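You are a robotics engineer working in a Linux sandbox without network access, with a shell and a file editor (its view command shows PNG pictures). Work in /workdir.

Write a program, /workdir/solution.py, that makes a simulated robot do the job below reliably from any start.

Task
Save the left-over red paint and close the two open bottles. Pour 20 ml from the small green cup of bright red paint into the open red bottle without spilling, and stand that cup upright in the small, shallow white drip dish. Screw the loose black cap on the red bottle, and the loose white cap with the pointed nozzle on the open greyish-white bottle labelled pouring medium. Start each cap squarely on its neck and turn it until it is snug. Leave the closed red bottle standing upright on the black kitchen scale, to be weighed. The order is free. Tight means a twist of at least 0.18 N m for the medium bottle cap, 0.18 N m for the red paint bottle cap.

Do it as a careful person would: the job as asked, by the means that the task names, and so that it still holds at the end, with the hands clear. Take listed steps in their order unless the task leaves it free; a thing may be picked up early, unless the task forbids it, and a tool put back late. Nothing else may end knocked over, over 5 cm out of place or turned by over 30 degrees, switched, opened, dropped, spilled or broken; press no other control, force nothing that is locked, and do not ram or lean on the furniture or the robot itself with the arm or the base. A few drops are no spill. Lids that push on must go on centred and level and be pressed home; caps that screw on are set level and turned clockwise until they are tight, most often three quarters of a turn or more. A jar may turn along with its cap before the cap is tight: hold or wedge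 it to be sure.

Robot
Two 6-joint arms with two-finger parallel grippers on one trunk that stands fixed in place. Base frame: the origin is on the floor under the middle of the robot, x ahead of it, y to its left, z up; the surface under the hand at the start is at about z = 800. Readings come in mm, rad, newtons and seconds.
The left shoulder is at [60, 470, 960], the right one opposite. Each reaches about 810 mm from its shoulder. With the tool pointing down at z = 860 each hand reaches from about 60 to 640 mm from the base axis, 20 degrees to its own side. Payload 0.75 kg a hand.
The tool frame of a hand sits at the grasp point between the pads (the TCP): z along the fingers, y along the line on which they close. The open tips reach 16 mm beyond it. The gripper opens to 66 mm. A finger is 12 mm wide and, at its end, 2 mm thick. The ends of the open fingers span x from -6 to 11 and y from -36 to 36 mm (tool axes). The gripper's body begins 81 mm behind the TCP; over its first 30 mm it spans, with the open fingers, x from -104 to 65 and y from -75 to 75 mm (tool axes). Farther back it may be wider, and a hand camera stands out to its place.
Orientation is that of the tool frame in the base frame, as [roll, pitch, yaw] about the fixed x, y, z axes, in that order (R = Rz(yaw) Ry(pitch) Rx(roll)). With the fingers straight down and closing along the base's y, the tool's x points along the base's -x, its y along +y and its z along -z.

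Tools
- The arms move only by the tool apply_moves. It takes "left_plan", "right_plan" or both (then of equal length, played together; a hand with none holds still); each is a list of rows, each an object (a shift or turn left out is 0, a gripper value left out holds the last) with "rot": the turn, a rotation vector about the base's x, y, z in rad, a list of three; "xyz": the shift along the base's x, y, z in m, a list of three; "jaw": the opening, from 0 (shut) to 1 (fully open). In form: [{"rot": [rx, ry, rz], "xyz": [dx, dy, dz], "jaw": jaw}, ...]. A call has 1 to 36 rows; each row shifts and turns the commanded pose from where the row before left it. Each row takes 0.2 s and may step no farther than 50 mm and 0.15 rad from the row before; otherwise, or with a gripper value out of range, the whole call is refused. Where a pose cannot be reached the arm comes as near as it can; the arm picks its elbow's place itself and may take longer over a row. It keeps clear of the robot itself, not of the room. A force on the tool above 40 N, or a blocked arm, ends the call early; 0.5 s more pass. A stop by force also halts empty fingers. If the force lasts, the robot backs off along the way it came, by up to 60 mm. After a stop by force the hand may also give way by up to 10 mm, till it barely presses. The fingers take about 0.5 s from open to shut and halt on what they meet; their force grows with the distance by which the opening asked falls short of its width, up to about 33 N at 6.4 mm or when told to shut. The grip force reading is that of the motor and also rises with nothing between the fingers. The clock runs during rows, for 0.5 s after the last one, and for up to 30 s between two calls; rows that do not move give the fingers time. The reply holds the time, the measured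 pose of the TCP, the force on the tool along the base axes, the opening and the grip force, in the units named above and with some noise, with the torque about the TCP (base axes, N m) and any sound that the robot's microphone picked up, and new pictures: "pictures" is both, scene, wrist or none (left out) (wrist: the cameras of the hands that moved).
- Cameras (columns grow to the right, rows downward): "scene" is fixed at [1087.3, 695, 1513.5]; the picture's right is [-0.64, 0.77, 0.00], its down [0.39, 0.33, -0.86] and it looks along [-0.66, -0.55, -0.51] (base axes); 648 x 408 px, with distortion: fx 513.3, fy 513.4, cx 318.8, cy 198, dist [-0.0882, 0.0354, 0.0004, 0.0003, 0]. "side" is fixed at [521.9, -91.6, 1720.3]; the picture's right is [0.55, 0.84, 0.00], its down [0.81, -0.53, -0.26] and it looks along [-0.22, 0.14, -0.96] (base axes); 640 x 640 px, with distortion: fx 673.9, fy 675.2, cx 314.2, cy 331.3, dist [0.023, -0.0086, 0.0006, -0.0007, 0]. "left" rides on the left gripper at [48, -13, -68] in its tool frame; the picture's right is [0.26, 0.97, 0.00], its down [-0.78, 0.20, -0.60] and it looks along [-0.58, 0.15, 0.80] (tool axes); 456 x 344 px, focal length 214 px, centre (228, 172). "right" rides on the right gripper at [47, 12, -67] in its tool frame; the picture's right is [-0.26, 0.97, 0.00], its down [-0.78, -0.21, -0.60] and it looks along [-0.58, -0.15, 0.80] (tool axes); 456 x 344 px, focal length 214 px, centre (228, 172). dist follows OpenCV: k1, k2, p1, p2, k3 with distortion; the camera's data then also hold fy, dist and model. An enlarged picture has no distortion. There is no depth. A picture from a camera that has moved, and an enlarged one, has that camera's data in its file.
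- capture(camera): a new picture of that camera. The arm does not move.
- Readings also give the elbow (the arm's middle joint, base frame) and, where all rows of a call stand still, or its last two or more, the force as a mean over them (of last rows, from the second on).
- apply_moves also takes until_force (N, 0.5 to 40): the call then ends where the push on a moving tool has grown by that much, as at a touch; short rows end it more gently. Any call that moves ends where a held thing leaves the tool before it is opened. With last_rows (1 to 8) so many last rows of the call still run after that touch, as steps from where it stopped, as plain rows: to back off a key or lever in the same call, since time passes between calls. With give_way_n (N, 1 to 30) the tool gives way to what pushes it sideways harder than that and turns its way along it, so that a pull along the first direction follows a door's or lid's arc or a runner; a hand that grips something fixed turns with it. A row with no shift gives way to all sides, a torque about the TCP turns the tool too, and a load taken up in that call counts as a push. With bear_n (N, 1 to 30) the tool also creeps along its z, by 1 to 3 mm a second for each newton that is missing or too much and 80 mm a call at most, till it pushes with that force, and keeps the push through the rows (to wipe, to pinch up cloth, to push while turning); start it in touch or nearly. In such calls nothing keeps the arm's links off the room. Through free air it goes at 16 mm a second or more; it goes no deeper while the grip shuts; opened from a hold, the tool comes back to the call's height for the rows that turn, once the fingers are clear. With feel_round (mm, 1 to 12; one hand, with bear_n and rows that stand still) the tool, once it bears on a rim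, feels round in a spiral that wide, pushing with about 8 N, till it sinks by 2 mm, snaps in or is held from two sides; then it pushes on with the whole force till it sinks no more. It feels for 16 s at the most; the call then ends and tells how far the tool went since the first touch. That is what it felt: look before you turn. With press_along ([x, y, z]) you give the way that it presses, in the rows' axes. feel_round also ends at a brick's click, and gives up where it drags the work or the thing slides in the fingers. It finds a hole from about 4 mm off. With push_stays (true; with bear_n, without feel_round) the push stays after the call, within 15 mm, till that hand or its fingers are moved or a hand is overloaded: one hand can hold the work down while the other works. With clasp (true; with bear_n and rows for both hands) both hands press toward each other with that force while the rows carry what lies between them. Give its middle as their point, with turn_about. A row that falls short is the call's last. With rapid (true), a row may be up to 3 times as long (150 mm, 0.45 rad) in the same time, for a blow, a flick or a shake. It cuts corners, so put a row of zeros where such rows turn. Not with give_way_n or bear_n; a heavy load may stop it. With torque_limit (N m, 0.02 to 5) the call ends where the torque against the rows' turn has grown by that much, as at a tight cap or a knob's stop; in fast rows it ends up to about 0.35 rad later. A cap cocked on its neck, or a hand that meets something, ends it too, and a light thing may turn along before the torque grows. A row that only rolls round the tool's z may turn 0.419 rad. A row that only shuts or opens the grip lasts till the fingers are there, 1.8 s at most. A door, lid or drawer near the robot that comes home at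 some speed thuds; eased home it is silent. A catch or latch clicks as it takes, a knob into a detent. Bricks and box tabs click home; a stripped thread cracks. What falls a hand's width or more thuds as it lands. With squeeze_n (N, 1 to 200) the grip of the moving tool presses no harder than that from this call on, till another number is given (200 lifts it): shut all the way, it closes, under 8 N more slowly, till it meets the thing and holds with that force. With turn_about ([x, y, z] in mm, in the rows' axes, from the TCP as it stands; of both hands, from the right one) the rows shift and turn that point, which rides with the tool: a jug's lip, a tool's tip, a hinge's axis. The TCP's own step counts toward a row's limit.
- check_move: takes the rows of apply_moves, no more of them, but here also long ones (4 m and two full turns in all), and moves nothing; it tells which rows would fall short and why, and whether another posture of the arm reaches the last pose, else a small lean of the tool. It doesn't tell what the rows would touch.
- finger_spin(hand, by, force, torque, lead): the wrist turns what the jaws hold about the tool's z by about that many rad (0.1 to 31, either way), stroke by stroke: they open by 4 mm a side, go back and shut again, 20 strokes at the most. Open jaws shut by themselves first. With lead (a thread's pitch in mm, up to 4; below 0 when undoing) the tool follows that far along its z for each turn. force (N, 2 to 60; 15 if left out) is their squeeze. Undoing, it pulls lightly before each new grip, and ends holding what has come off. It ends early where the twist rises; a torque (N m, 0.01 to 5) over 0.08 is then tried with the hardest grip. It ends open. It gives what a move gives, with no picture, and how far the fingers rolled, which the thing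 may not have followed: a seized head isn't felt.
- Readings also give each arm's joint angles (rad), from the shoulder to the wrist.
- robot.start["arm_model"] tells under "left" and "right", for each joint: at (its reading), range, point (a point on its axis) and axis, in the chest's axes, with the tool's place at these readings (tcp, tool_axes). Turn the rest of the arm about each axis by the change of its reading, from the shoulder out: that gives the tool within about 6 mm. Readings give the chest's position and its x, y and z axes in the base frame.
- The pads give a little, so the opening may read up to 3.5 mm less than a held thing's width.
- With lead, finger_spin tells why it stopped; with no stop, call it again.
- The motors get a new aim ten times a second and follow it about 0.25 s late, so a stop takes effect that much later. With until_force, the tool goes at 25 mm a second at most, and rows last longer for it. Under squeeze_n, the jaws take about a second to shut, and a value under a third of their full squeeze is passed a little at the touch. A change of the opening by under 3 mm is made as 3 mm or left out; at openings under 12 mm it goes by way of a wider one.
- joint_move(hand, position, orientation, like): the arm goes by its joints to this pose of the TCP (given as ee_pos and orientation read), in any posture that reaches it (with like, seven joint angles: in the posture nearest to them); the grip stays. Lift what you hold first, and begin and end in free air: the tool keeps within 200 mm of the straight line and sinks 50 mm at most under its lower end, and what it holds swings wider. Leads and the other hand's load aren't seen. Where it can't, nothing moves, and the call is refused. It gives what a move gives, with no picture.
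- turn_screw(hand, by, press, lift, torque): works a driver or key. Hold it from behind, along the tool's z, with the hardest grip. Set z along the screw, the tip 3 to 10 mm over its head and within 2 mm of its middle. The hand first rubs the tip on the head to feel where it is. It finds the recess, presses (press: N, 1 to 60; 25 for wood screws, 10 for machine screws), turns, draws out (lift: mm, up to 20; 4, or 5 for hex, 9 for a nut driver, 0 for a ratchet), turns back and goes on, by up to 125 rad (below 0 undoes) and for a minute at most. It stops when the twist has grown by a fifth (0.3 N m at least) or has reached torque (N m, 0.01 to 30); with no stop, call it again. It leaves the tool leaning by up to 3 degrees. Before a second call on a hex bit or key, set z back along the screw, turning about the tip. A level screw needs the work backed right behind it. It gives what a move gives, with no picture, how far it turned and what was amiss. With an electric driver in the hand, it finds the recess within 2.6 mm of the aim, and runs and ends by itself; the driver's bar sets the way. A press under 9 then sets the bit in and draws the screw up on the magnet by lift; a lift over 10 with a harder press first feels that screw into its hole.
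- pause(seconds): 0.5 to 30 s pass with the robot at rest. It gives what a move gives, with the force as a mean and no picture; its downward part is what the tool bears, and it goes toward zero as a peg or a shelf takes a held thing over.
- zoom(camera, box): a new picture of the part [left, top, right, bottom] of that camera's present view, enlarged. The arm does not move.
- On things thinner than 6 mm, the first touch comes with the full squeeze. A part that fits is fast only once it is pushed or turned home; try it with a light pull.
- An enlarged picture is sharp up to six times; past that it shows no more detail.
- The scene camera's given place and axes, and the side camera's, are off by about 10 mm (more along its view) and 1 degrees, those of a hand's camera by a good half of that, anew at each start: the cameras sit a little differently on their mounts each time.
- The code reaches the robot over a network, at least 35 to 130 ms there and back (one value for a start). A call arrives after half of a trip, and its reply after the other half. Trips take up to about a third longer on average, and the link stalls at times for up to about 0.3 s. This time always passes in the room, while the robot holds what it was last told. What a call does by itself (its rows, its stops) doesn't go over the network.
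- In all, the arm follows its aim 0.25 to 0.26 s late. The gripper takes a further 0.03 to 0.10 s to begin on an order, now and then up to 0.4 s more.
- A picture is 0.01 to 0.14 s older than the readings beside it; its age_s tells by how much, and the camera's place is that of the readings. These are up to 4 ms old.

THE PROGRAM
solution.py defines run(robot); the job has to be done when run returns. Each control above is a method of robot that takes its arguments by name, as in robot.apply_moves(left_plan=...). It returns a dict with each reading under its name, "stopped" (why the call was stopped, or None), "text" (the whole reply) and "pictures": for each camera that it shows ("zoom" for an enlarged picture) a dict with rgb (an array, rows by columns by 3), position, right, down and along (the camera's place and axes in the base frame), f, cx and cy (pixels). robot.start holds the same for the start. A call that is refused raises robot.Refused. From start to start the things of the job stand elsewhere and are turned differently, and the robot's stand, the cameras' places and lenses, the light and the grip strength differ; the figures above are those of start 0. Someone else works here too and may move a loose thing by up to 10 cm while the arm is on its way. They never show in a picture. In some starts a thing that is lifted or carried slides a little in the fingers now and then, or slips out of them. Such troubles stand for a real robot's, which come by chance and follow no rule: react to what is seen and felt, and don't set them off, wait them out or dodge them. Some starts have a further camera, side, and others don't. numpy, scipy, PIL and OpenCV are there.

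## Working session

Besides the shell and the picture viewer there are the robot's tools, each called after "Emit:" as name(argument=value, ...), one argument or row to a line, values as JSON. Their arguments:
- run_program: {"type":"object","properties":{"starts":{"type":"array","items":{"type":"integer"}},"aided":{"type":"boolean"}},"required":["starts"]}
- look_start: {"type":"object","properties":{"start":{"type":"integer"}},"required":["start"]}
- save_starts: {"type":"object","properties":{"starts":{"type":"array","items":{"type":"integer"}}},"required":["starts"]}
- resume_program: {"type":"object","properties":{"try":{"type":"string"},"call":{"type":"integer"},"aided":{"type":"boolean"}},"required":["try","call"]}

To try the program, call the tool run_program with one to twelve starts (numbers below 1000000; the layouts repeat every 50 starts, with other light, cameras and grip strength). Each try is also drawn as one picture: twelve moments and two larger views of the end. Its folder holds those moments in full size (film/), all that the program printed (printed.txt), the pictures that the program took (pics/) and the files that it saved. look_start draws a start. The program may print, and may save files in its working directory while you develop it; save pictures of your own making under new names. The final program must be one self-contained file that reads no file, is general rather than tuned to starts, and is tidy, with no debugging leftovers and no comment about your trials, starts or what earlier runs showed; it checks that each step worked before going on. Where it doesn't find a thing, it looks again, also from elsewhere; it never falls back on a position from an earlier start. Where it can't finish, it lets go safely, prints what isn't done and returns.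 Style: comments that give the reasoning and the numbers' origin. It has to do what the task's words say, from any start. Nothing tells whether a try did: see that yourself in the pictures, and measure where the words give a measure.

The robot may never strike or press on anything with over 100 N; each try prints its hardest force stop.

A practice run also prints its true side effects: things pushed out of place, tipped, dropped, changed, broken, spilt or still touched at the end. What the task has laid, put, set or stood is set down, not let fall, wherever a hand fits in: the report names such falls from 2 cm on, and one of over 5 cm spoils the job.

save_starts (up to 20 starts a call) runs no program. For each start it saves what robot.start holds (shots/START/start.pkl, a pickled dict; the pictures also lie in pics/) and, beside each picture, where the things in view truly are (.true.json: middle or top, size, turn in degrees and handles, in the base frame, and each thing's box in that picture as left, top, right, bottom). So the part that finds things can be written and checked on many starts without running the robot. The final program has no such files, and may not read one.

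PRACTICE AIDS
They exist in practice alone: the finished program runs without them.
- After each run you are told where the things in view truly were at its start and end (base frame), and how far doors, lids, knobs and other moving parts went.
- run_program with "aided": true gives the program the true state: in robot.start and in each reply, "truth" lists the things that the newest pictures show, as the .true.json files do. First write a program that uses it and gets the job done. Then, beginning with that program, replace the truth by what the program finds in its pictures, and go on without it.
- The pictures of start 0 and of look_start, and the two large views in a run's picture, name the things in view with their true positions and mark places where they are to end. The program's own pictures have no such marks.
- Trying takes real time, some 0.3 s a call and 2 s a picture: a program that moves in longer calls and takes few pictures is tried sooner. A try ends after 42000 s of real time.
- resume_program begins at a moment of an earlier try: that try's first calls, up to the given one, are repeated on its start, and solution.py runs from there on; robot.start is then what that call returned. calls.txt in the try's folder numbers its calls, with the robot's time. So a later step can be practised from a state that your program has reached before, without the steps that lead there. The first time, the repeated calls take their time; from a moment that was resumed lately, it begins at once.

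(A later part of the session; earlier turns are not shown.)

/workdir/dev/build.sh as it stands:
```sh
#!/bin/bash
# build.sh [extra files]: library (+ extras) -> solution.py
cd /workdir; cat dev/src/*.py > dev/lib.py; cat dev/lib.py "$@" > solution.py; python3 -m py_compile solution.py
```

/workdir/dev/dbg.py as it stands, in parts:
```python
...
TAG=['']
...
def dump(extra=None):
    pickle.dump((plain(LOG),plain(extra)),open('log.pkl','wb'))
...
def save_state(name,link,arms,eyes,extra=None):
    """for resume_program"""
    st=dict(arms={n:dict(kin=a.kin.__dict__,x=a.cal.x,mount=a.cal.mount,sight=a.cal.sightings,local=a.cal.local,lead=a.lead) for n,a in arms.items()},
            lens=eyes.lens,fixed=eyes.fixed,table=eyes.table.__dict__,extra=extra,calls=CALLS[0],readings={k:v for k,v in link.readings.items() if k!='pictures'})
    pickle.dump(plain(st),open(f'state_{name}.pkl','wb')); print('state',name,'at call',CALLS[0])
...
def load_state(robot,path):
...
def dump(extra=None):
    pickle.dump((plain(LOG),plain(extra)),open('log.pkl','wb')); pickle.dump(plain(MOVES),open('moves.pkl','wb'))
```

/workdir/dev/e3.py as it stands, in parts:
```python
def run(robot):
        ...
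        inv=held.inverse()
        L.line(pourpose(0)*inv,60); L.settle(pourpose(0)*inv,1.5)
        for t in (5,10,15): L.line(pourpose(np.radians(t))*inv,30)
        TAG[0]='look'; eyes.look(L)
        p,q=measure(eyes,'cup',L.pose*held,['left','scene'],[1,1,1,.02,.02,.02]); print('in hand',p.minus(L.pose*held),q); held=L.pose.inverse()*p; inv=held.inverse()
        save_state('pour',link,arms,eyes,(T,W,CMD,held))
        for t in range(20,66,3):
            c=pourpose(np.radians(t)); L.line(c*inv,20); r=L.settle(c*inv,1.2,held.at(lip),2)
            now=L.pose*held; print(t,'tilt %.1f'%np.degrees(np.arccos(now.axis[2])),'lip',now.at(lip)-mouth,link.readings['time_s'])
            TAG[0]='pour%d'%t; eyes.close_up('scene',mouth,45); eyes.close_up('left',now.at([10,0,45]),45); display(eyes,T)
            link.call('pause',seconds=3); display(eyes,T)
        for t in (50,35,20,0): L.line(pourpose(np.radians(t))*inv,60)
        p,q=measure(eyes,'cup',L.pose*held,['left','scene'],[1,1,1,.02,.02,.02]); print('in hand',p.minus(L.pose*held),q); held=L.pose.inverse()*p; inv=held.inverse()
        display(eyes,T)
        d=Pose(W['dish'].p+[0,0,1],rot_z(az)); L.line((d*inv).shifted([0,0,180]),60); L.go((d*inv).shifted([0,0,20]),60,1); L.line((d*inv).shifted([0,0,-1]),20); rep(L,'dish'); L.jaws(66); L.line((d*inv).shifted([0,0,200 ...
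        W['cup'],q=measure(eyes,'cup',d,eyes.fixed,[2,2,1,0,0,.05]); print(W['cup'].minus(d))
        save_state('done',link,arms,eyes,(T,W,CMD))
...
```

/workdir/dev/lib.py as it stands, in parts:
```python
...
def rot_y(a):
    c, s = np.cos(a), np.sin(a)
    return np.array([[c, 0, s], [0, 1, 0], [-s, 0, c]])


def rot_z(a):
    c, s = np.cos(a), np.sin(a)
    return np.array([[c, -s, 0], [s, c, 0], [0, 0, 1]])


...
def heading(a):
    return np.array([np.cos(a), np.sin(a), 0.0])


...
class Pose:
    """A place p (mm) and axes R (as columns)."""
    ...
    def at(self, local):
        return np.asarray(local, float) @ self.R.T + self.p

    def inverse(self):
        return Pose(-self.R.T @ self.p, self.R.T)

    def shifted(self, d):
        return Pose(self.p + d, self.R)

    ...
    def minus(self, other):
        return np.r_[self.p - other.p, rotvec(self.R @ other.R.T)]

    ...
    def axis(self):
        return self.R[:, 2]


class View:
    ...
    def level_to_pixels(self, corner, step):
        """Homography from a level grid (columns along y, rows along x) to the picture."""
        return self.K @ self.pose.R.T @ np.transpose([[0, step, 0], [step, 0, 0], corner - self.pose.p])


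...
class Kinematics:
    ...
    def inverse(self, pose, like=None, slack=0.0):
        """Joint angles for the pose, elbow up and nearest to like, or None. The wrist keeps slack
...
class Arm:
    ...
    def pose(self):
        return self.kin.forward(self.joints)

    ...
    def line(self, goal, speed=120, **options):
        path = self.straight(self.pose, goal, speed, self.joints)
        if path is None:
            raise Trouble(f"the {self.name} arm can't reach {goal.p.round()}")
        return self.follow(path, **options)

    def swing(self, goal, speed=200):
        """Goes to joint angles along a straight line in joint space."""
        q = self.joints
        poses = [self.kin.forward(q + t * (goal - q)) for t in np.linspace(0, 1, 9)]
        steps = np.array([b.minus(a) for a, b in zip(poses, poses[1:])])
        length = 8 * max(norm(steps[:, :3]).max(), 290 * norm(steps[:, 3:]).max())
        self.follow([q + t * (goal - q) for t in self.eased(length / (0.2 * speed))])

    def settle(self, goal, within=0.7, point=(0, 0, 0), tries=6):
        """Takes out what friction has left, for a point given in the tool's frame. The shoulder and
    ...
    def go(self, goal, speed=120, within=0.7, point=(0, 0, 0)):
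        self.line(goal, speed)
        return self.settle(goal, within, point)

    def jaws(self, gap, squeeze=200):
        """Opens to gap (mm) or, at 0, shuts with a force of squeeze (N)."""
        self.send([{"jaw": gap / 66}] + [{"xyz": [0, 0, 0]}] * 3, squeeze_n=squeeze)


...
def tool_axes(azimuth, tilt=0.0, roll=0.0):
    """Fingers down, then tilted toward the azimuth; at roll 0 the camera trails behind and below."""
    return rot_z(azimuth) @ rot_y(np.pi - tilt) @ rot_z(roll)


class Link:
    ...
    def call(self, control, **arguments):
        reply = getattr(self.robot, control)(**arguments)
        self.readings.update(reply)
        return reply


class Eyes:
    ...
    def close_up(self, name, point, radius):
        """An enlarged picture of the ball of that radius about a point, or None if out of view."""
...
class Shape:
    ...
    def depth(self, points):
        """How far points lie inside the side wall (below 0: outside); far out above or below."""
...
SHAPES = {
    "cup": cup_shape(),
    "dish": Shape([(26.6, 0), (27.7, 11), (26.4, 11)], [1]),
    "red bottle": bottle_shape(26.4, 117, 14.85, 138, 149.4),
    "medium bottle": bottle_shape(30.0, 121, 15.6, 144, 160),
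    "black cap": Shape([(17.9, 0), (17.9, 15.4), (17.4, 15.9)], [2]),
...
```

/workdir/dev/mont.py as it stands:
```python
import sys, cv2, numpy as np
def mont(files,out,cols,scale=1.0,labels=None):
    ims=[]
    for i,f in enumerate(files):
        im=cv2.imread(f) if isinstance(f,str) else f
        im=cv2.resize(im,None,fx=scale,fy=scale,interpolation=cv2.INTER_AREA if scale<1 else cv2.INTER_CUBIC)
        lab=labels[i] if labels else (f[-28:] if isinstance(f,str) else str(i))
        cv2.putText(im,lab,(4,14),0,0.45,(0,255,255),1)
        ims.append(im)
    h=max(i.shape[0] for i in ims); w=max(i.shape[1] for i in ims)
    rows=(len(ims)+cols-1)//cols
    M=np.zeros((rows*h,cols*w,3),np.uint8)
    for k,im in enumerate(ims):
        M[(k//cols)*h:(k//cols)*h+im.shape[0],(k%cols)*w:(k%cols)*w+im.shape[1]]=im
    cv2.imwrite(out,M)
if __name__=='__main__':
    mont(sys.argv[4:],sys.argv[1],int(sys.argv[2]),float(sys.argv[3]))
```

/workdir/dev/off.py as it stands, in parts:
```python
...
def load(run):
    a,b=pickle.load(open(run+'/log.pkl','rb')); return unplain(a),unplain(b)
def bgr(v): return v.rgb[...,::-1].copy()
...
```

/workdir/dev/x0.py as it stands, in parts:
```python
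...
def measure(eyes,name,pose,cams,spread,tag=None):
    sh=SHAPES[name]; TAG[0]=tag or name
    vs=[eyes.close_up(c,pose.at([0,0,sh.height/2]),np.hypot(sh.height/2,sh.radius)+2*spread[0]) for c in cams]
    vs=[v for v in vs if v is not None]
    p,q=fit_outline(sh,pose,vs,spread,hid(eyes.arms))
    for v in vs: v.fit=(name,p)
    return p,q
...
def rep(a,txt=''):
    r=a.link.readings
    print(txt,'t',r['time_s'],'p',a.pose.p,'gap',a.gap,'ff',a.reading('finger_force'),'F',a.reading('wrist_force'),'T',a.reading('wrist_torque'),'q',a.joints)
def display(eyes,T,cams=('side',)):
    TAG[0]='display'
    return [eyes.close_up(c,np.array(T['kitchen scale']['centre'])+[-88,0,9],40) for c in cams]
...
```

Emit:
run_program(
  starts=[3],
  aided=true,
)

```text
start 3: the program ran to its end; ended at 303 s after 225 calls; force stops 0; side effects: spilled 13 ml or g; something was spilt; picture: runs/012_start3/film.png
truly, at the start (base frame, mm): red paint cup middle [317.0, 128.0, 827.0], turned 21.0 degrees; red paint bottle middle [376.0, -22.0, 874.0], turned 168.0 degrees; shallow drip dish middle [458.0, 130.0, 806.0], turned -11.0 degrees; pouring medium bottle middle [497.0, -123.0, 880.0], turned 178.0 degrees; kitchen scale pan top [398.0, 300.0, 818.0], turned -90.0 degrees; red paint bottle cap middle [360.0, -90.0, 808.0], turned -90.0 degrees; medium bottle cap middle [370.0, -200.0, 823.0], turned -90.0 degrees; kitchen scale tare button middle [294.0, 245.0, 819.0], slid to -0.0 (shut 0.0, open 2.0); kitchen scale middle [380.0, 300.0, 809.0], turned -90.0 degrees
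truly, at the end (base frame, mm): red paint cup middle [459.0, 129.0, 834.0], turned 44.0 degrees; red paint bottle middle [400.0, 299.0, 892.0], turned -161.0 degrees; shallow drip dish middle [457.0, 127.0, 806.0], turned -13.0 degrees; pouring medium bottle middle [497.0, -123.0, 880.0], turned 178.0 degrees; kitchen scale pan top [398.0, 300.0, 818.0], turned -90.0 degrees; small empty cup middle [300.0, -610.0, 827.0], turned -90.0 degrees; kitchen scale middle [380.0, 300.0, 809.0], turned -90.0 degrees; turntable middle [400.0, 730.0, 866.0], turned to -0.0 degrees (shut 0.0, open 360.0); kitchen scale tare button middle [294.0, 245.0, 819.0], slid to -0.0 (shut 0.0, open 2.0); turntable base middle [400.0, 730.0, 826.0], turned -90.0 degrees; empty pouring cup middle [620.0, 520.0, 842.0], turned -90.0 degrees; medium bottle cap middle [370.0, -200.0, 823.0], turned -90.0 degrees
truly, parts that move: kitchen scale tare button slides from 0 (shut) to 2 (open) mm: -0 at the start, -0 to -0 on the way, -0 at the end; turntable turns from 0 (shut) to 360 (open) degrees: -0 at the start, -0 to -0 on the way, -0 at the end; airbrush trigger slides from 0 (shut) to 4 (open) mm: -0 at the start, -0 to -0 on the way, -0 at the end
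cup [-4.12 -2.27  0.    0.    0.    0.  ] 0.5
dish [-3.15 -0.89  0.    0.    0.    0.  ] 0.47
red bottle [-2.26 -0.94  0.    0.    0.    0.  ] 0.47
medium bottle [-1.95 -1.08  0.    0.    0.    0.  ] 0.32
black cap [-2.11 -0.71  0.    0.    0.    0.  ] 0.51
white cap [-1.43 -0.84  0.    0.    0.    0.  ] 0.43
res 0.5615036362687831
at t 85.4 p [372.11 -21.15 959.1 ] gap 66.0 ff 0.0 F [-8.3, 15.2, -3.5] T [-0.24, -0.03, -0.07] q [ 1.    0.52  1.23  0.    0.94 -0.  ]
shut t 88.0 p [372.91 -21.22 959.43] gap 29.5 ff 13.0 F [1.1, 0.8, 3.1] T [0.32, 0.26, 0.01] q [ 1.01  0.52  1.23 -0.    0.95 -0.  ]
in hand [ 0.37  0.64 -0.28  0.    0.   -0.  ] 0.5600788588480465
down t 107.8 p [395.01 299.5  978.41] gap 29.5 ff 13.1 F [1.6, -1.0, 8.7] T [0.27, 0.32, 0.04] q [ 0.47 -0.17  2.11  0.    0.75 -0.  ]
[-0.22 -0.24  0.    0.    0.    0.  ] 0.484605425704626
res 0.927715713604922
at cup t 130.3 p [312.09 126.92 835.56] gap 66.0 ff 0.1 F [-1.3, 0.6, 3.7] T [0.13, -0.02, -0.01] q [0.94 0.43 1.76 0.   0.95 1.63]
state cup at call 80
shut t 132.9 p [312.02 126.77 834.95] gap 47.1 ff 6.9 F [-1.5, 1.9, 2.9] T [-0.13, -0.12, 0.0] q [0.94 0.43 1.76 0.   0.95 1.63]
in hand [ 0.21 -0.    1.12 -0.01  0.   -0.02] 0.4787626178089972
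in hand [ 0.07  1.66  1.81  0.01  0.   -0.02] 0.49356906355637403
in hand [ 0.28 -0.19  0.16  0.01 -0.   -0.03] 0.4951791704147215
state pour at call 98
20 tilt 20.4 lip [-2.37 -3.05 23.37] 160.1
23 tilt 23.2 lip [-1.74 -2.27 21.88] 167.2
26 tilt 25.9 lip [-1.85 -3.26 21.35] 173.3
29 tilt 28.9 lip [-1.87 -2.3  18.49] 179.4
32 tilt 32.2 lip [-0.57 -3.31 18.19] 185.6
35 tilt 35.2 lip [-2.01 -2.72 15.76] 191.7
38 tilt 37.9 lip [-0.43 -2.63 14.79] 198.8
41 tilt 41.0 lip [-1.36 -2.55 12.55] 207.2
44 tilt 44.2 lip [-2.06 -3.14 11.44] 215.7
47 tilt 47.4 lip [-2.04 -3.3  11.25] 223.0
50 tilt 49.8 lip [-0.58 -2.61 10.78] 228.9
53 tilt 53.4 lip [-0.81 -2.69 10.97] 237.4
56 tilt 56.3 lip [-1.83 -2.65  9.87] 244.7
59 tilt 59.0 lip [-1.57 -3.63  8.37] 250.8
62 tilt 62.2 lip [-0.81 -3.07  8.55] 256.9
65 tilt 65.2 lip [-1.73 -3.11  8.5 ] 264.0
in hand [ 0.2  -0.18  0.4  -0.   -0.   -0.01] 0.5153101926928043
dish t 293.9 p [455.71 129.75 838.01] gap 46.4 ff 6.5 F [2.6, -2.4, 8.0] T [0.21, 0.31, 0.05] q [0.71 0.7  1.27 0.01 1.15 1.86]
[-0.4   4.04  0.44  0.    0.   -0.02]
state done at call 225
```

```bash
cd /workdir; cat > dev/t.py <<'E'
from off import *
V,X=load('runs/012_start3')
ims=[];labs=[]
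P=[i for i,v in enumerate(V) if v.tag.startswith('pour') and v.name=='scene']
def sq(v,w=260):
    im=np.clip(bgr(v)*1.3,0,255).astype(np.uint8); h=im.shape[0]; a=(im.shape[1]-h)//2
    return cv2.resize(im[:,a:a+h],(w,w),interpolation=cv2.INTER_AREA)
def disp(v):
    im=cv2.warpPerspective(bgr(v),v.level_to_pixels(np.array([270,260,818.]),.6),(130,70),flags=cv2.INTER_LINEAR|cv2.WARP_INVERSE_MAP)
    return im[::-1,::-1]
for i in P[2:14]:
    ims.append(np.vstack([sq(V[i]),sq(V[i+1]),np.hstack([disp(V[i+2]),disp(V[i+3])])])); labs.append(V[i].tag)
mont(ims,'dev/m1.png',6,1,labs)
E
python3 dev/t.py
```

```text
(no output)
```

View /workdir/dev/m1.png

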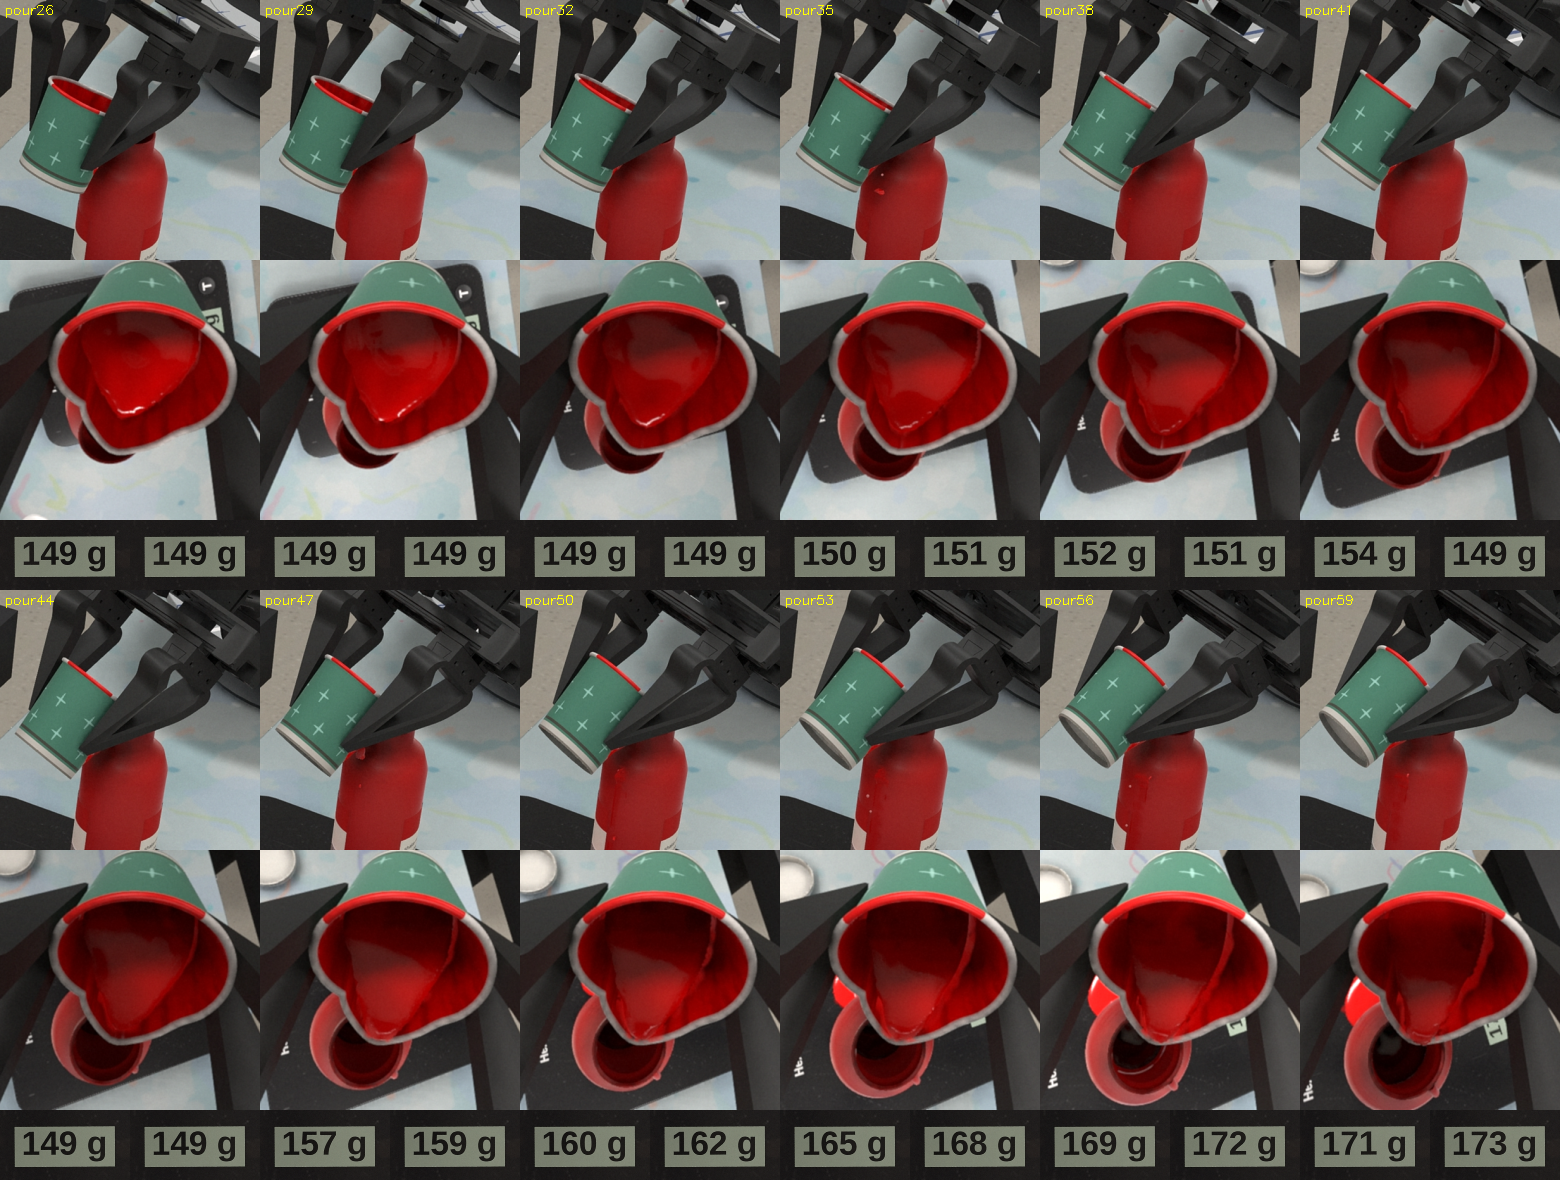

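```bash
cd /workdir; cat > dev/t.py <<'E'
from off import *
V,X=load('runs/012_start3')
ims=[];labs=[]
def sq(v,w=400,f=1.0,dy=0):
    im=np.clip(bgr(v)*1.5,0,255).astype(np.uint8); H,W=im.shape[:2]; h=int(H*f); a=(W-h)//2; b=min(H-h,(H-h)//2+int(dy*H))
    return cv2.resize(im[b:b+h,a:a+h],(w,w),interpolation=cv2.INTER_CUBIC)
for t in (35,47,53,62):
    v=[v for v in V if v.tag=='pour%d'%t]
    ims+=[sq(v[0],f=.6,dy=.15),sq(v[1],f=.6,dy=.2)]; labs+=[str(t)]*2
mont(ims,'dev/m1.png',4,1,labs)
E
python3 dev/t.py; ls runs/012_start3 runs/012_start3/film
```

```text
runs/012_start3:
calls.txt
film
film.png
log.pkl
moves.pkl
pics
printed.txt
solution.py
state_cup.pkl
state_done.pkl
state_pour.pkl

runs/012_start3/film:
00_0s.png
01_24s.png
02_50s.png
03_66s.png
04_88s.png
05_110s.png
06_133s.png
07_160s.png
08_195s.png
09_220s.png
10_263s.png
11_303s.png
```

View /workdir/dev/m1.png

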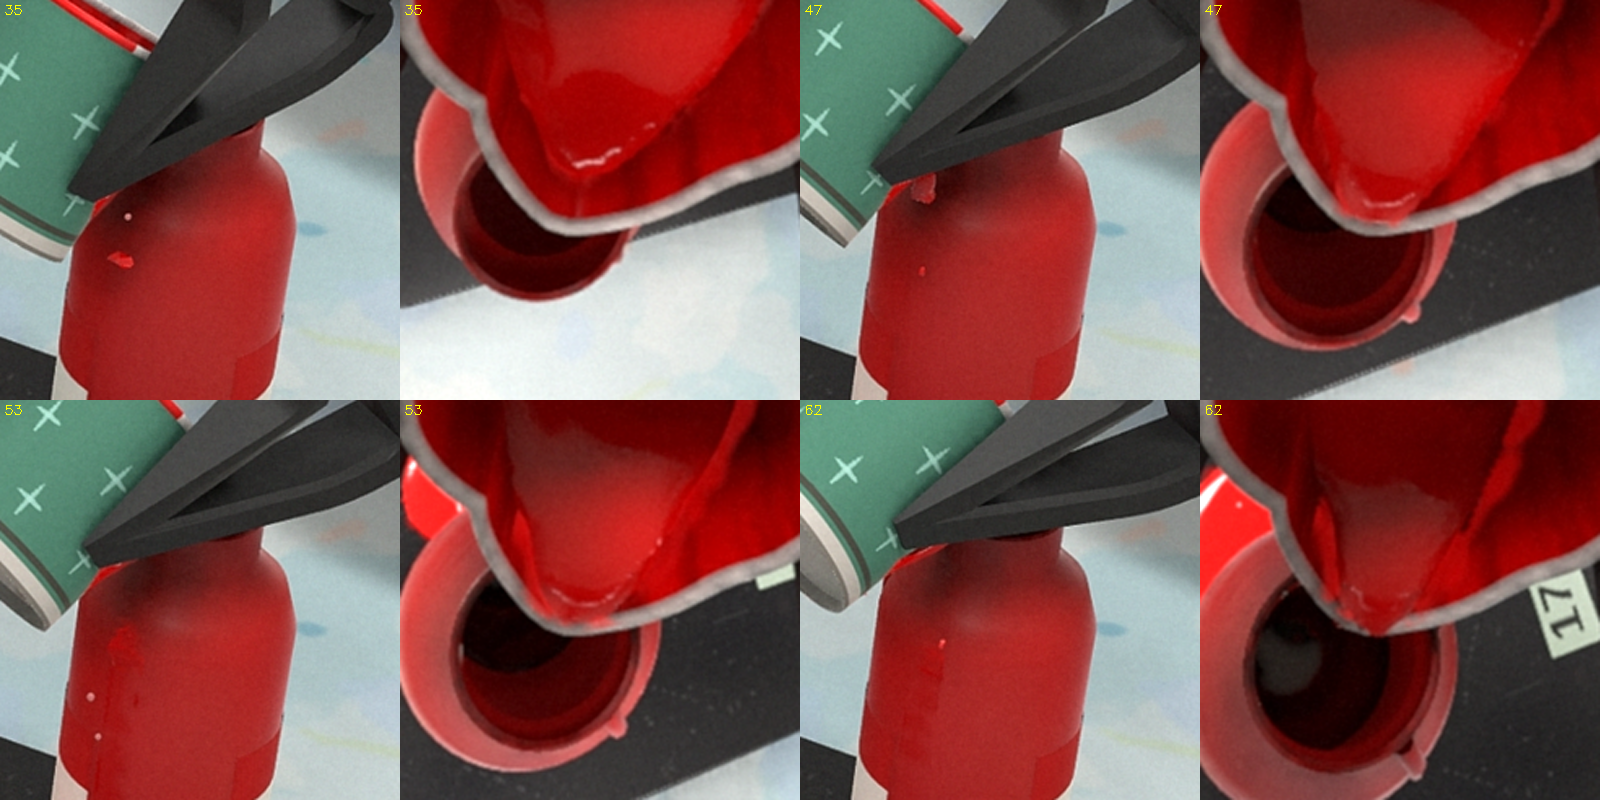

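```bash
cd /workdir; cat >> dev/x0.py <<'E'
def aimed(arm,target,dist,azimuth,elev,roll):
    seat=arm.cal.seat()
    look=rot_z(azimuth)@np.array([np.cos(elev),0,-np.sin(elev)])
    best=None
    for tilt in np.arange(-1,2.4,.05):
        for da in np.arange(-.5,.5,.05):
            R=tool_axes(azimuth+da,tilt,roll); c=(R@seat.axis)@look
            if best is None or c>best[0]: best=c,R
    R=best[1]
    return Pose(target-look*dist-R@seat.p,R)
LIP=np.array([34.5,1.5,53.6])
def pourpose(B,az,t,across=-3,clear=4,low=8):
    mouth=B.at([0,0,149.4]); Rc=rot_z(az)@rot_y(t); c=Pose(mouth+heading(az)*across+[0,0,low]-Rc@LIP,Rc)
    pts=B.at(SHAPES['red bottle'].mesh[-18:].reshape(-1,3))
    while SHAPES['cup'].depth(c.inverse().at(pts)).max()>-clear: c=c.shifted([0,0,.25])
    return c
E
cat > dev/e4.py <<'E'
def run(robot):
    link,arms,eyes,(T,W,cmd)=load_state(robot,'/workdir/runs/012_start3/state_cup.pkl'); CMD.update(cmd); L,R=arms['left'],arms['right']
    try:
        C=W['cup']; Rg=rot_y(np.pi-.6); grip=Pose(np.array([-3,0.8,26])-Rg@[3,0,9],Rg)
        L.line(L.pose.shifted([0,0,90])); g=C*grip; L.swing(L.kin.inverse(g.shifted([0,0,80]),L.joints)); L.go(g.shifted([0,0,55]),within=2)
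        TAG[0]='look'; eyes.look(L); C,q=measure(eyes,'cup',C,['left'],[2,2,0,0,0,.05]); print(C.minus(W['cup']),q)
        g=C*grip; L.go(g,50); L.jaws(0,8); rep(L,'shut'); held=L.pose.inverse()*C
        L.go(g.shifted([0,0,180]),60,3)
        B=W['red bottle']; mouth=B.at([0,0,149.4]); az=np.radians(15)
        inv=held.inverse(); L.line(pourpose(B,az,0,0,8)*inv,60); L.settle(pourpose(B,az,0,0,8)*inv,1.5)
        o=aimed(R,mouth,270,np.radians(100),0.05,0); q=R.kin.inverse(o); print(o.p,q)
        R.swing(R.kin.inverse(o.shifted([0,-60,80]))); R.go(o,within=3); TAG[0]='look'; v=eyes.look(R); print(getattr(v,'support',0))
        for t in (10,20): L.line(pourpose(B,az,np.radians(t),0,6)*inv,30)
        TAG[0]='look'; eyes.look(L)
        p,q=measure(eyes,'cup',L.pose*held,['left','scene','right'],[1,1,1,.02,.02,.02]); print('in hand',p.minus(L.pose*held),q); held=L.pose.inverse()*p; inv=held.inverse()
        save_state('pour',link,arms,eyes,(T,W,CMD,held,az))
        for t in (28,32,36,42,50,58):
            c=pourpose(B,az,np.radians(t),4,4); L.line(c*inv,40,rest=0)
            now=L.pose*held; print(t,'tilt %.1f'%np.degrees(np.arccos(now.axis[2])),'lip',now.at(LIP)-mouth,link.readings['time_s'])
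            for k in range(1 if t<33 else 4):
                TAG[0]='pour%d'%t; eyes.close_up('right',mouth-heading(az)*10,36); display(eyes,T,['scene']); link.call('pause',seconds=.5+k*k*.4)
        for t in (35,20): L.line(pourpose(B,az,np.radians(t),4,6)*inv,60)
        display(eyes,T,['scene'])
    finally: dump()
E
dev/build.sh dev/dbg.py dev/x0.py dev/e4.py; sed -i 's/^\(.*\)$/\1/' dev/t.py
```

```text
(no output)
```

Emit:
resume_program(
  try="runs/012_start3",
  call=80,
)

```text
start 3: the program crashed; ended at 162 s after 15 calls; force stops 0; side effects: cup red is still touched; picture: runs/013_start3/film.png
truly, at the start (base frame, mm): red paint cup middle [317.0, 128.0, 827.0], turned 21.0 degrees; red paint bottle middle [376.0, -22.0, 874.0], turned 168.0 degrees; shallow drip dish middle [458.0, 130.0, 806.0], turned -11.0 degrees; pouring medium bottle middle [497.0, -123.0, 880.0], turned 178.0 degrees; kitchen scale pan top [398.0, 300.0, 818.0], turned -90.0 degrees; red paint bottle cap middle [360.0, -90.0, 808.0], turned -90.0 degrees; medium bottle cap middle [370.0, -200.0, 823.0], turned -90.0 degrees; kitchen scale tare button middle [294.0, 245.0, 819.0], slid to -0.0 (shut 0.0, open 2.0); kitchen scale middle [380.0, 300.0, 809.0], turned -90.0 degrees
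truly, at the end (base frame, mm): red paint cup middle [370.0, 289.0, 1001.0], turned -1.0 degrees; red paint bottle middle [400.0, 299.0, 892.0], turned -161.0 degrees; shallow drip dish middle [458.0, 130.0, 806.0], turned -11.0 degrees; pouring medium bottle middle [497.0, -123.0, 880.0], turned 178.0 degrees; kitchen scale pan top [398.0, 300.0, 818.0], turned -90.0 degrees; kitchen scale middle [380.0, 300.0, 809.0], turned -90.0 degrees; kitchen scale tare button middle [294.0, 245.0, 819.0], slid to -0.0 (shut 0.0, open 2.0); red paint bottle cap middle [360.0, -90.0, 808.0], turned -90.0 degrees; airbrush middle [610.0, -91.0, 806.0], turned 82.0 degrees; airbrush trigger middle [643.0, -84.0, 807.0], slid to -0.0 (shut 0.0, open 4.0); medium bottle cap middle [370.0, -200.0, 823.0], turned -90.0 degrees; salmon paint cup middle [647.0, 350.0, 827.0], turned -90.0 degrees; navy paint cup middle [682.0, 263.0, 827.0], turned -90.0 degrees; empty pouring cup middle [620.0, 520.0, 842.0], turned -90.0 degrees; wet painting middle [818.0, 21.0, 826.0], turned -96.0 degrees; rose paint cup middle [761.0, 276.0, 827.0], turned -90.0 degrees
truly, parts that move: kitchen scale tare button slides from 0 (shut) to 2 (open) mm: -0 at the start, -0 to -0 on the way, -0 at the end; turntable turns from 0 (shut) to 360 (open) degrees: -0 at the start, -0 to -0 on the way, -0 at the end; airbrush trigger slides from 0 (shut) to 4 (open) mm: -0 at the start, -0 to -0 on the way, -0 at the end
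[ 0.84  0.66  0.    0.    0.   -0.06] 0.5106053803217999
shut t 144.9 p [308.44 122.42 835.68] gap 48.0 ff 7.2 F [-2.0, 6.2, 2.3] T [-0.07, 0.08, -0.04] q [ 1.21  0.55  1.68 -0.63  1.19  2.19]
[430.71  97.89 970.79] None
Traceback (most recent call last):
  File "solution.py", line 936, in run
    R.swing(R.kin.inverse(o.shifted([0,-60,80]))); R.go(o,within=3); TAG[0]='look'; v=eyes.look(R); print(getattr(v,'support',0))
                                                   ~~~~^^^^^^^^^^^^
  File "solution.py", line 522, in go
    self.line(goal, speed)
    ~~~~~~~~~^^^^^^^^^^^^^
  File "solution.py", line 488, in line
    raise Trouble(f"the {self.name} arm can't reach {goal.p.round()}")
<run_path>.Trouble: the right arm can't reach [431.  98. 971.]
```

```bash
cd /workdir; sed -i 's/o=aimed(R,mouth,270,np.radians(100),0.05,0); q=R.kin.inverse(o); print(o.p,q)/o=next(o for o in (aimed(R,mouth,d,np.radians(88),0.05,0) for d in range(260,500,20)) if R.kin.inverse(o,slack=8) is not None); print(o.p,R.kin.inverse(o))/; s/az=np.radians(15)/az=np.radians(5)/; s/R.swing(R.kin.inverse(o.shifted(\[0,-60,80\]))); R.go(o,within=3)/R.swing(R.kin.inverse(o.shifted([0,-60,80]))); R.swing(R.kin.inverse(o))/' dev/e4.py; dev/build.sh dev/dbg.py dev/x0.py dev/e4.py
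```

```text
(no output)
```

Emit:
resume_program(
  try="runs/012_start3",
  call=80,
)

```text
start 3: the program ran to its end; ended at 236 s after 87 calls; force stops 0; side effects: spilled 15 ml or g; cup red is still touched; something was spilt; picture: runs/014_start3/film.png
truly, at the start (base frame, mm): red paint cup middle [317.0, 128.0, 827.0], turned 21.0 degrees; red paint bottle middle [376.0, -22.0, 874.0], turned 168.0 degrees; shallow drip dish middle [458.0, 130.0, 806.0], turned -11.0 degrees; pouring medium bottle middle [497.0, -123.0, 880.0], turned 178.0 degrees; kitchen scale pan top [398.0, 300.0, 818.0], turned -90.0 degrees; red paint bottle cap middle [360.0, -90.0, 808.0], turned -90.0 degrees; medium bottle cap middle [370.0, -200.0, 823.0], turned -90.0 degrees; kitchen scale tare button middle [294.0, 245.0, 819.0], slid to -0.0 (shut 0.0, open 2.0); kitchen scale middle [380.0, 300.0, 809.0], turned -90.0 degrees
truly, at the end (base frame, mm): red paint cup middle [364.0, 294.0, 994.0], turned -14.0 degrees; red paint bottle middle [400.0, 299.0, 892.0], turned -161.0 degrees; shallow drip dish middle [458.0, 130.0, 806.0], turned -11.0 degrees; pouring medium bottle middle [497.0, -123.0, 880.0], turned 178.0 degrees; kitchen scale pan top [398.0, 300.0, 818.0], turned -90.0 degrees; kitchen scale middle [380.0, 300.0, 809.0], turned -90.0 degrees; kitchen scale tare button middle [294.0, 245.0, 819.0], slid to -0.0 (shut 0.0, open 2.0); red paint bottle cap middle [360.0, -90.0, 808.0], turned -90.0 degrees; airbrush middle [610.0, -91.0, 806.0], turned 82.0 degrees; medium bottle cap middle [370.0, -200.0, 823.0], turned -90.0 degrees; salmon paint cup middle [647.0, 350.0, 827.0], turned -90.0 degrees; airbrush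 trigger middle [643.0, -84.0, 807.0], slid to -0.0 (shut 0.0, open 4.0); navy paint cup middle [682.0, 263.0, 827.0], turned -90.0 degrees; empty pouring cup middle [620.0, 520.0, 842.0], turned -90.0 degrees; rose paint cup middle [761.0, 276.0, 827.0], turned -90.0 degrees
truly, parts that move: kitchen scale tare button slides from 0 (shut) to 2 (open) mm: -0 at the start, -0 to -0 on the way, -0 at the end; airbrush trigger slides from 0 (shut) to 4 (open) mm: -0 at the start, -0 to -0 on the way, -0 at the end
[ 0.41  0.13  0.    0.    0.   -0.06] 0.5104157304016612
shut t 146.1 p [307.68 122.38 835.23] gap 47.8 ff 6.5 F [-3.3, 5.3, 3.7] T [0.0, 0.12, 0.07] q [ 1.21  0.55  1.68 -0.63  1.18  2.18]
[388.71 104.95 970.29] [ 0.88  0.75  0.98  0.81  0.89 -1.16]
48
in hand [ 0.03 -0.64  1.55  0.01  0.    0.03] 0.5683484429062197
state pour at call 104
28 tilt 28.2 lip [ 4.62  0.99 25.31] 174.9
32 tilt 32.0 lip [ 3.53  0.87 22.08] 178.0
36 tilt 36.3 lip [ 4.    1.53 20.12] 181.0
42 tilt 42.1 lip [ 4.16  1.11 16.44] 193.6
50 tilt 50.1 lip [ 2.72  1.44 11.89] 206.3
58 tilt 58.0 lip [2.73 0.56 9.28] 219.1
```

```bash
cd /workdir; cat > dev/pourshow.py <<'E'
from off import *
V,X=load('runs/'+sys.argv[1]); sel=eval('np.s_['+sys.argv[2]+']') if len(sys.argv)>2 else np.s_[:]
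ims=[];labs=[]
P=[i for i,v in enumerate(V) if v.tag.startswith('pour') and v.name=='right']
def sq(v,w=260):
    im=np.clip(bgr(v)*1.5,0,255).astype(np.uint8); h=im.shape[0]; a=(im.shape[1]-h)//2
    return cv2.resize(im[::-1,::-1][:,a:a+h],(w,w),interpolation=cv2.INTER_AREA)
def disp(v):
    im=cv2.warpPerspective(bgr(v),v.level_to_pixels(np.array([276,265,818.]),.7),(100,42),flags=cv2.INTER_LINEAR|cv2.WARP_INVERSE_MAP)
    return im[::-1,::-1]
for i in P[sel]:
    im=sq(V[i])
    if i+1<len(V) and V[i+1].tag=='display': im[-42:,:100]=disp(V[i+1])
    ims.append(im); labs.append(V[i].tag+' %.1f'%V[i].time)
mont(ims,'dev/m1.png',6,1,labs)
E
python3 dev/pourshow.py 014_start3
```

```text
(no output)
```

View /workdir/dev/m1.png

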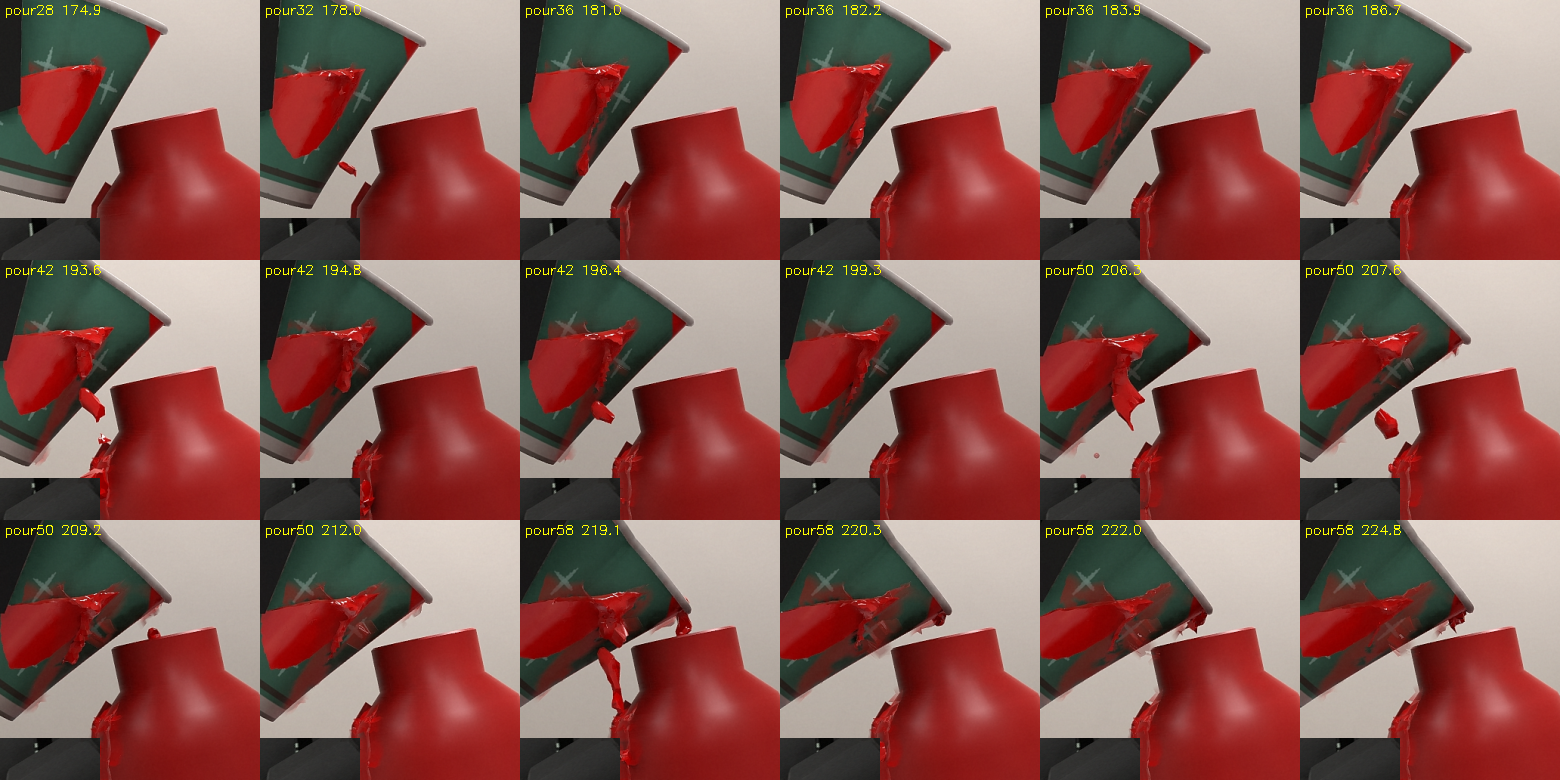

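```bash
cd /workdir; python3 - <<'E'
p='dev/x0.py'; s=open(p).read()
s=s[:s.index('LIP=np')]+'''
def lip_of(phi):
    rim=SHAPES['cup'].mesh[-1]; return rim[(rim@heading(phi)).argmax()]+heading(phi)*1.0
def pourpose(B,az,t,across=-3,clear=4,low=8,phi=0):
    mouth=B.at([0,0,149.4]); Rc=rot_z(az)@rot_y(t)@rot_z(-phi); c=Pose(mouth+heading(az)*across+[0,0,low]-Rc@lip_of(phi),Rc)
    pts=B.at(SHAPES['red bottle'].mesh[-18:].reshape(-1,3))
    while SHAPES['cup'].depth(c.inverse().at(pts)).max()>-clear: c=c.shifted([0,0,.25])
    return c
'''
open(p,'w').write(s)
E
cat > dev/e4.py <<'E'
PHI=np.radians(180)
def run(robot):
    link,arms,eyes,(T,W,cmd)=load_state(robot,'/workdir/runs/012_start3/state_cup.pkl'); CMD.update(cmd); L,R=arms['left'],arms['right']
    try:
        C=W['cup']; Rg=rot_z(PHI)@rot_y(np.pi-.6); grip=Pose(np.array([-2,0.8,26])-Rg@[3,0,9],Rg)
        L.line(L.pose.shifted([0,0,90])); g=C*grip; L.swing(L.kin.inverse(g.shifted([0,0,80]),L.joints)); L.go(g.shifted([0,0,55]),within=2)
        TAG[0]='look'; eyes.look(L); C,q=measure(eyes,'cup',C,['left'],[2,2,0,0,0,.05]); print(C.minus(W['cup']),q)
        g=C*grip; L.go(g,50); L.jaws(0,8); rep(L,'shut'); held=L.pose.inverse()*C
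        L.go(g.shifted([0,0,180]),60,3)
        B=W['red bottle']; mouth=B.at([0,0,149.4]); az=np.radians(5); LIP=lip_of(PHI)
        inv=held.inverse(); L.line(pourpose(B,az,0,0,8,phi=PHI)*inv,60); L.settle(pourpose(B,az,0,0,8,phi=PHI)*inv,1.5)
        o=next(o for o in (aimed(R,mouth,d,np.radians(88),0.05,0) for d in range(260,500,20)) if R.kin.inverse(o,slack=8) is not None)
        R.swing(R.kin.inverse(o.shifted([0,-60,80]))); R.swing(R.kin.inverse(o)); TAG[0]='look'; v=eyes.look(R)
        for t in (10,20): L.line(pourpose(B,az,np.radians(t),0,6,phi=PHI)*inv,30)
        TAG[0]='look'; eyes.look(L)
        p,q=measure(eyes,'cup',L.pose*held,['left','scene','right'],[1,1,1,.02,.02,.02]); print('in hand',p.minus(L.pose*held),q); held=L.pose.inverse()*p; inv=held.inverse()
        save_state('pour',link,arms,eyes,(T,W,CMD,held,az))
        for t in (32,38,42,46,52,60):
            c=pourpose(B,az,np.radians(t),3,3,phi=PHI); L.line(c*inv,40,rest=0)
            now=L.pose*held; print(t,'tilt %.1f'%np.degrees(np.arccos(now.axis[2])),'lip',now.at(LIP)-mouth,link.readings['time_s'])
            for k in range(1 if t<39 else 4):
                TAG[0]='pour%d'%t; eyes.close_up('right',mouth-heading(az)*15,42); display(eyes,T,['right']); link.call('pause',seconds=.5+k*k*.4)
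        for t in (35,20): L.line(pourpose(B,az,np.radians(t),4,6,phi=PHI)*inv,60)
        TAG[0]='pour end'; eyes.close_up('right',mouth-heading(az)*15,42); display(eyes,T,['right'])
    finally: dump()
E
dev/build.sh dev/dbg.py dev/x0.py dev/e4.py
```

```text
(no output)
```

Emit:
resume_program(
  try="runs/012_start3",
  call=80,
)

```text
start 3: the program ran to its end; ended at 257 s after 96 calls; force stops 0; side effects: cup red is still touched; picture: runs/015_start3/film.png
truly, at the start (base frame, mm): red paint cup middle [317.0, 128.0, 827.0], turned 21.0 degrees; red paint bottle middle [376.0, -22.0, 874.0], turned 168.0 degrees; shallow drip dish middle [458.0, 130.0, 806.0], turned -11.0 degrees; pouring medium bottle middle [497.0, -123.0, 880.0], turned 178.0 degrees; kitchen scale pan top [398.0, 300.0, 818.0], turned -90.0 degrees; red paint bottle cap middle [360.0, -90.0, 808.0], turned -90.0 degrees; medium bottle cap middle [370.0, -200.0, 823.0], turned -90.0 degrees; kitchen scale tare button middle [294.0, 245.0, 819.0], slid to -0.0 (shut 0.0, open 2.0); kitchen scale middle [380.0, 300.0, 809.0], turned -90.0 degrees
truly, at the end (base frame, mm): red paint cup middle [367.0, 295.0, 1006.0], turned 167.0 degrees; red paint bottle middle [400.0, 299.0, 892.0], turned -161.0 degrees; shallow drip dish middle [458.0, 130.0, 806.0], turned -11.0 degrees; pouring medium bottle middle [497.0, -123.0, 880.0], turned 178.0 degrees; kitchen scale pan top [398.0, 300.0, 818.0], turned -90.0 degrees; kitchen scale middle [380.0, 300.0, 809.0], turned -90.0 degrees; kitchen scale tare button middle [294.0, 245.0, 819.0], slid to -0.0 (shut 0.0, open 2.0); red paint bottle cap middle [360.0, -90.0, 808.0], turned -90.0 degrees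; salmon paint cup middle [647.0, 350.0, 827.0], turned -90.0 degrees; airbrush middle [610.0, -91.0, 806.0], turned 82.0 degrees; medium bottle cap middle [370.0, -200.0, 823.0], turned -90.0 degrees; airbrush trigger middle [643.0, -84.0, 807.0], slid to -0.0 (shut 0.0, open 4.0); navy paint cup middle [682.0, 263.0, 827.0], turned -90.0 degrees; empty pouring cup middle [620.0, 520.0, 842.0], turned -90.0 degrees; rose paint cup middle [761.0, 276.0, 827.0], turned -90.0 degrees; magenta paint cup middle [774.0, 344.0, 827.0], turned -90.0 degrees
truly, parts that move: kitchen scale tare button slides from 0 (shut) to 2 (open) mm: -0 at the start, -0 to -0 on the way, -0 at the end; airbrush trigger slides from 0 (shut) to 4 (open) mm: -0 at the start, -0 to -0 on the way, -0 at the end
[-0.51  0.26  0.    0.    0.   -0.02] 0.42659640831470896
shut t 155.0 p [312.06 128.69 834.74] gap 47.1 ff 6.6 F [10.8, -8.6, -0.3] T [0.14, 0.21, -0.19] q [ 0.67  0.52  1.73  0.65  1.12 -2.15]
in hand [-0.33 -1.11  2.27  0.01 -0.01 -0.02] 0.45215903134989943
state pour at call 112
32 tilt 31.8 lip [ 3.97  1.5  27.46] 194.8
38 tilt 38.0 lip [ 2.05  1.14 21.22] 198.0
42 tilt 41.9 lip [ 3.   -0.36 19.85] 201.0
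46 tilt 46.3 lip [ 2.32  0.91 16.86] 213.5
52 tilt 52.1 lip [ 2.03  1.65 14.5 ] 226.6
60 tilt 59.8 lip [3.04 1.11 9.07] 239.9
```

```bash
cd /workdir; python3 dev/pourshow.py 015_start3 1:
```

```text
(no output)
```

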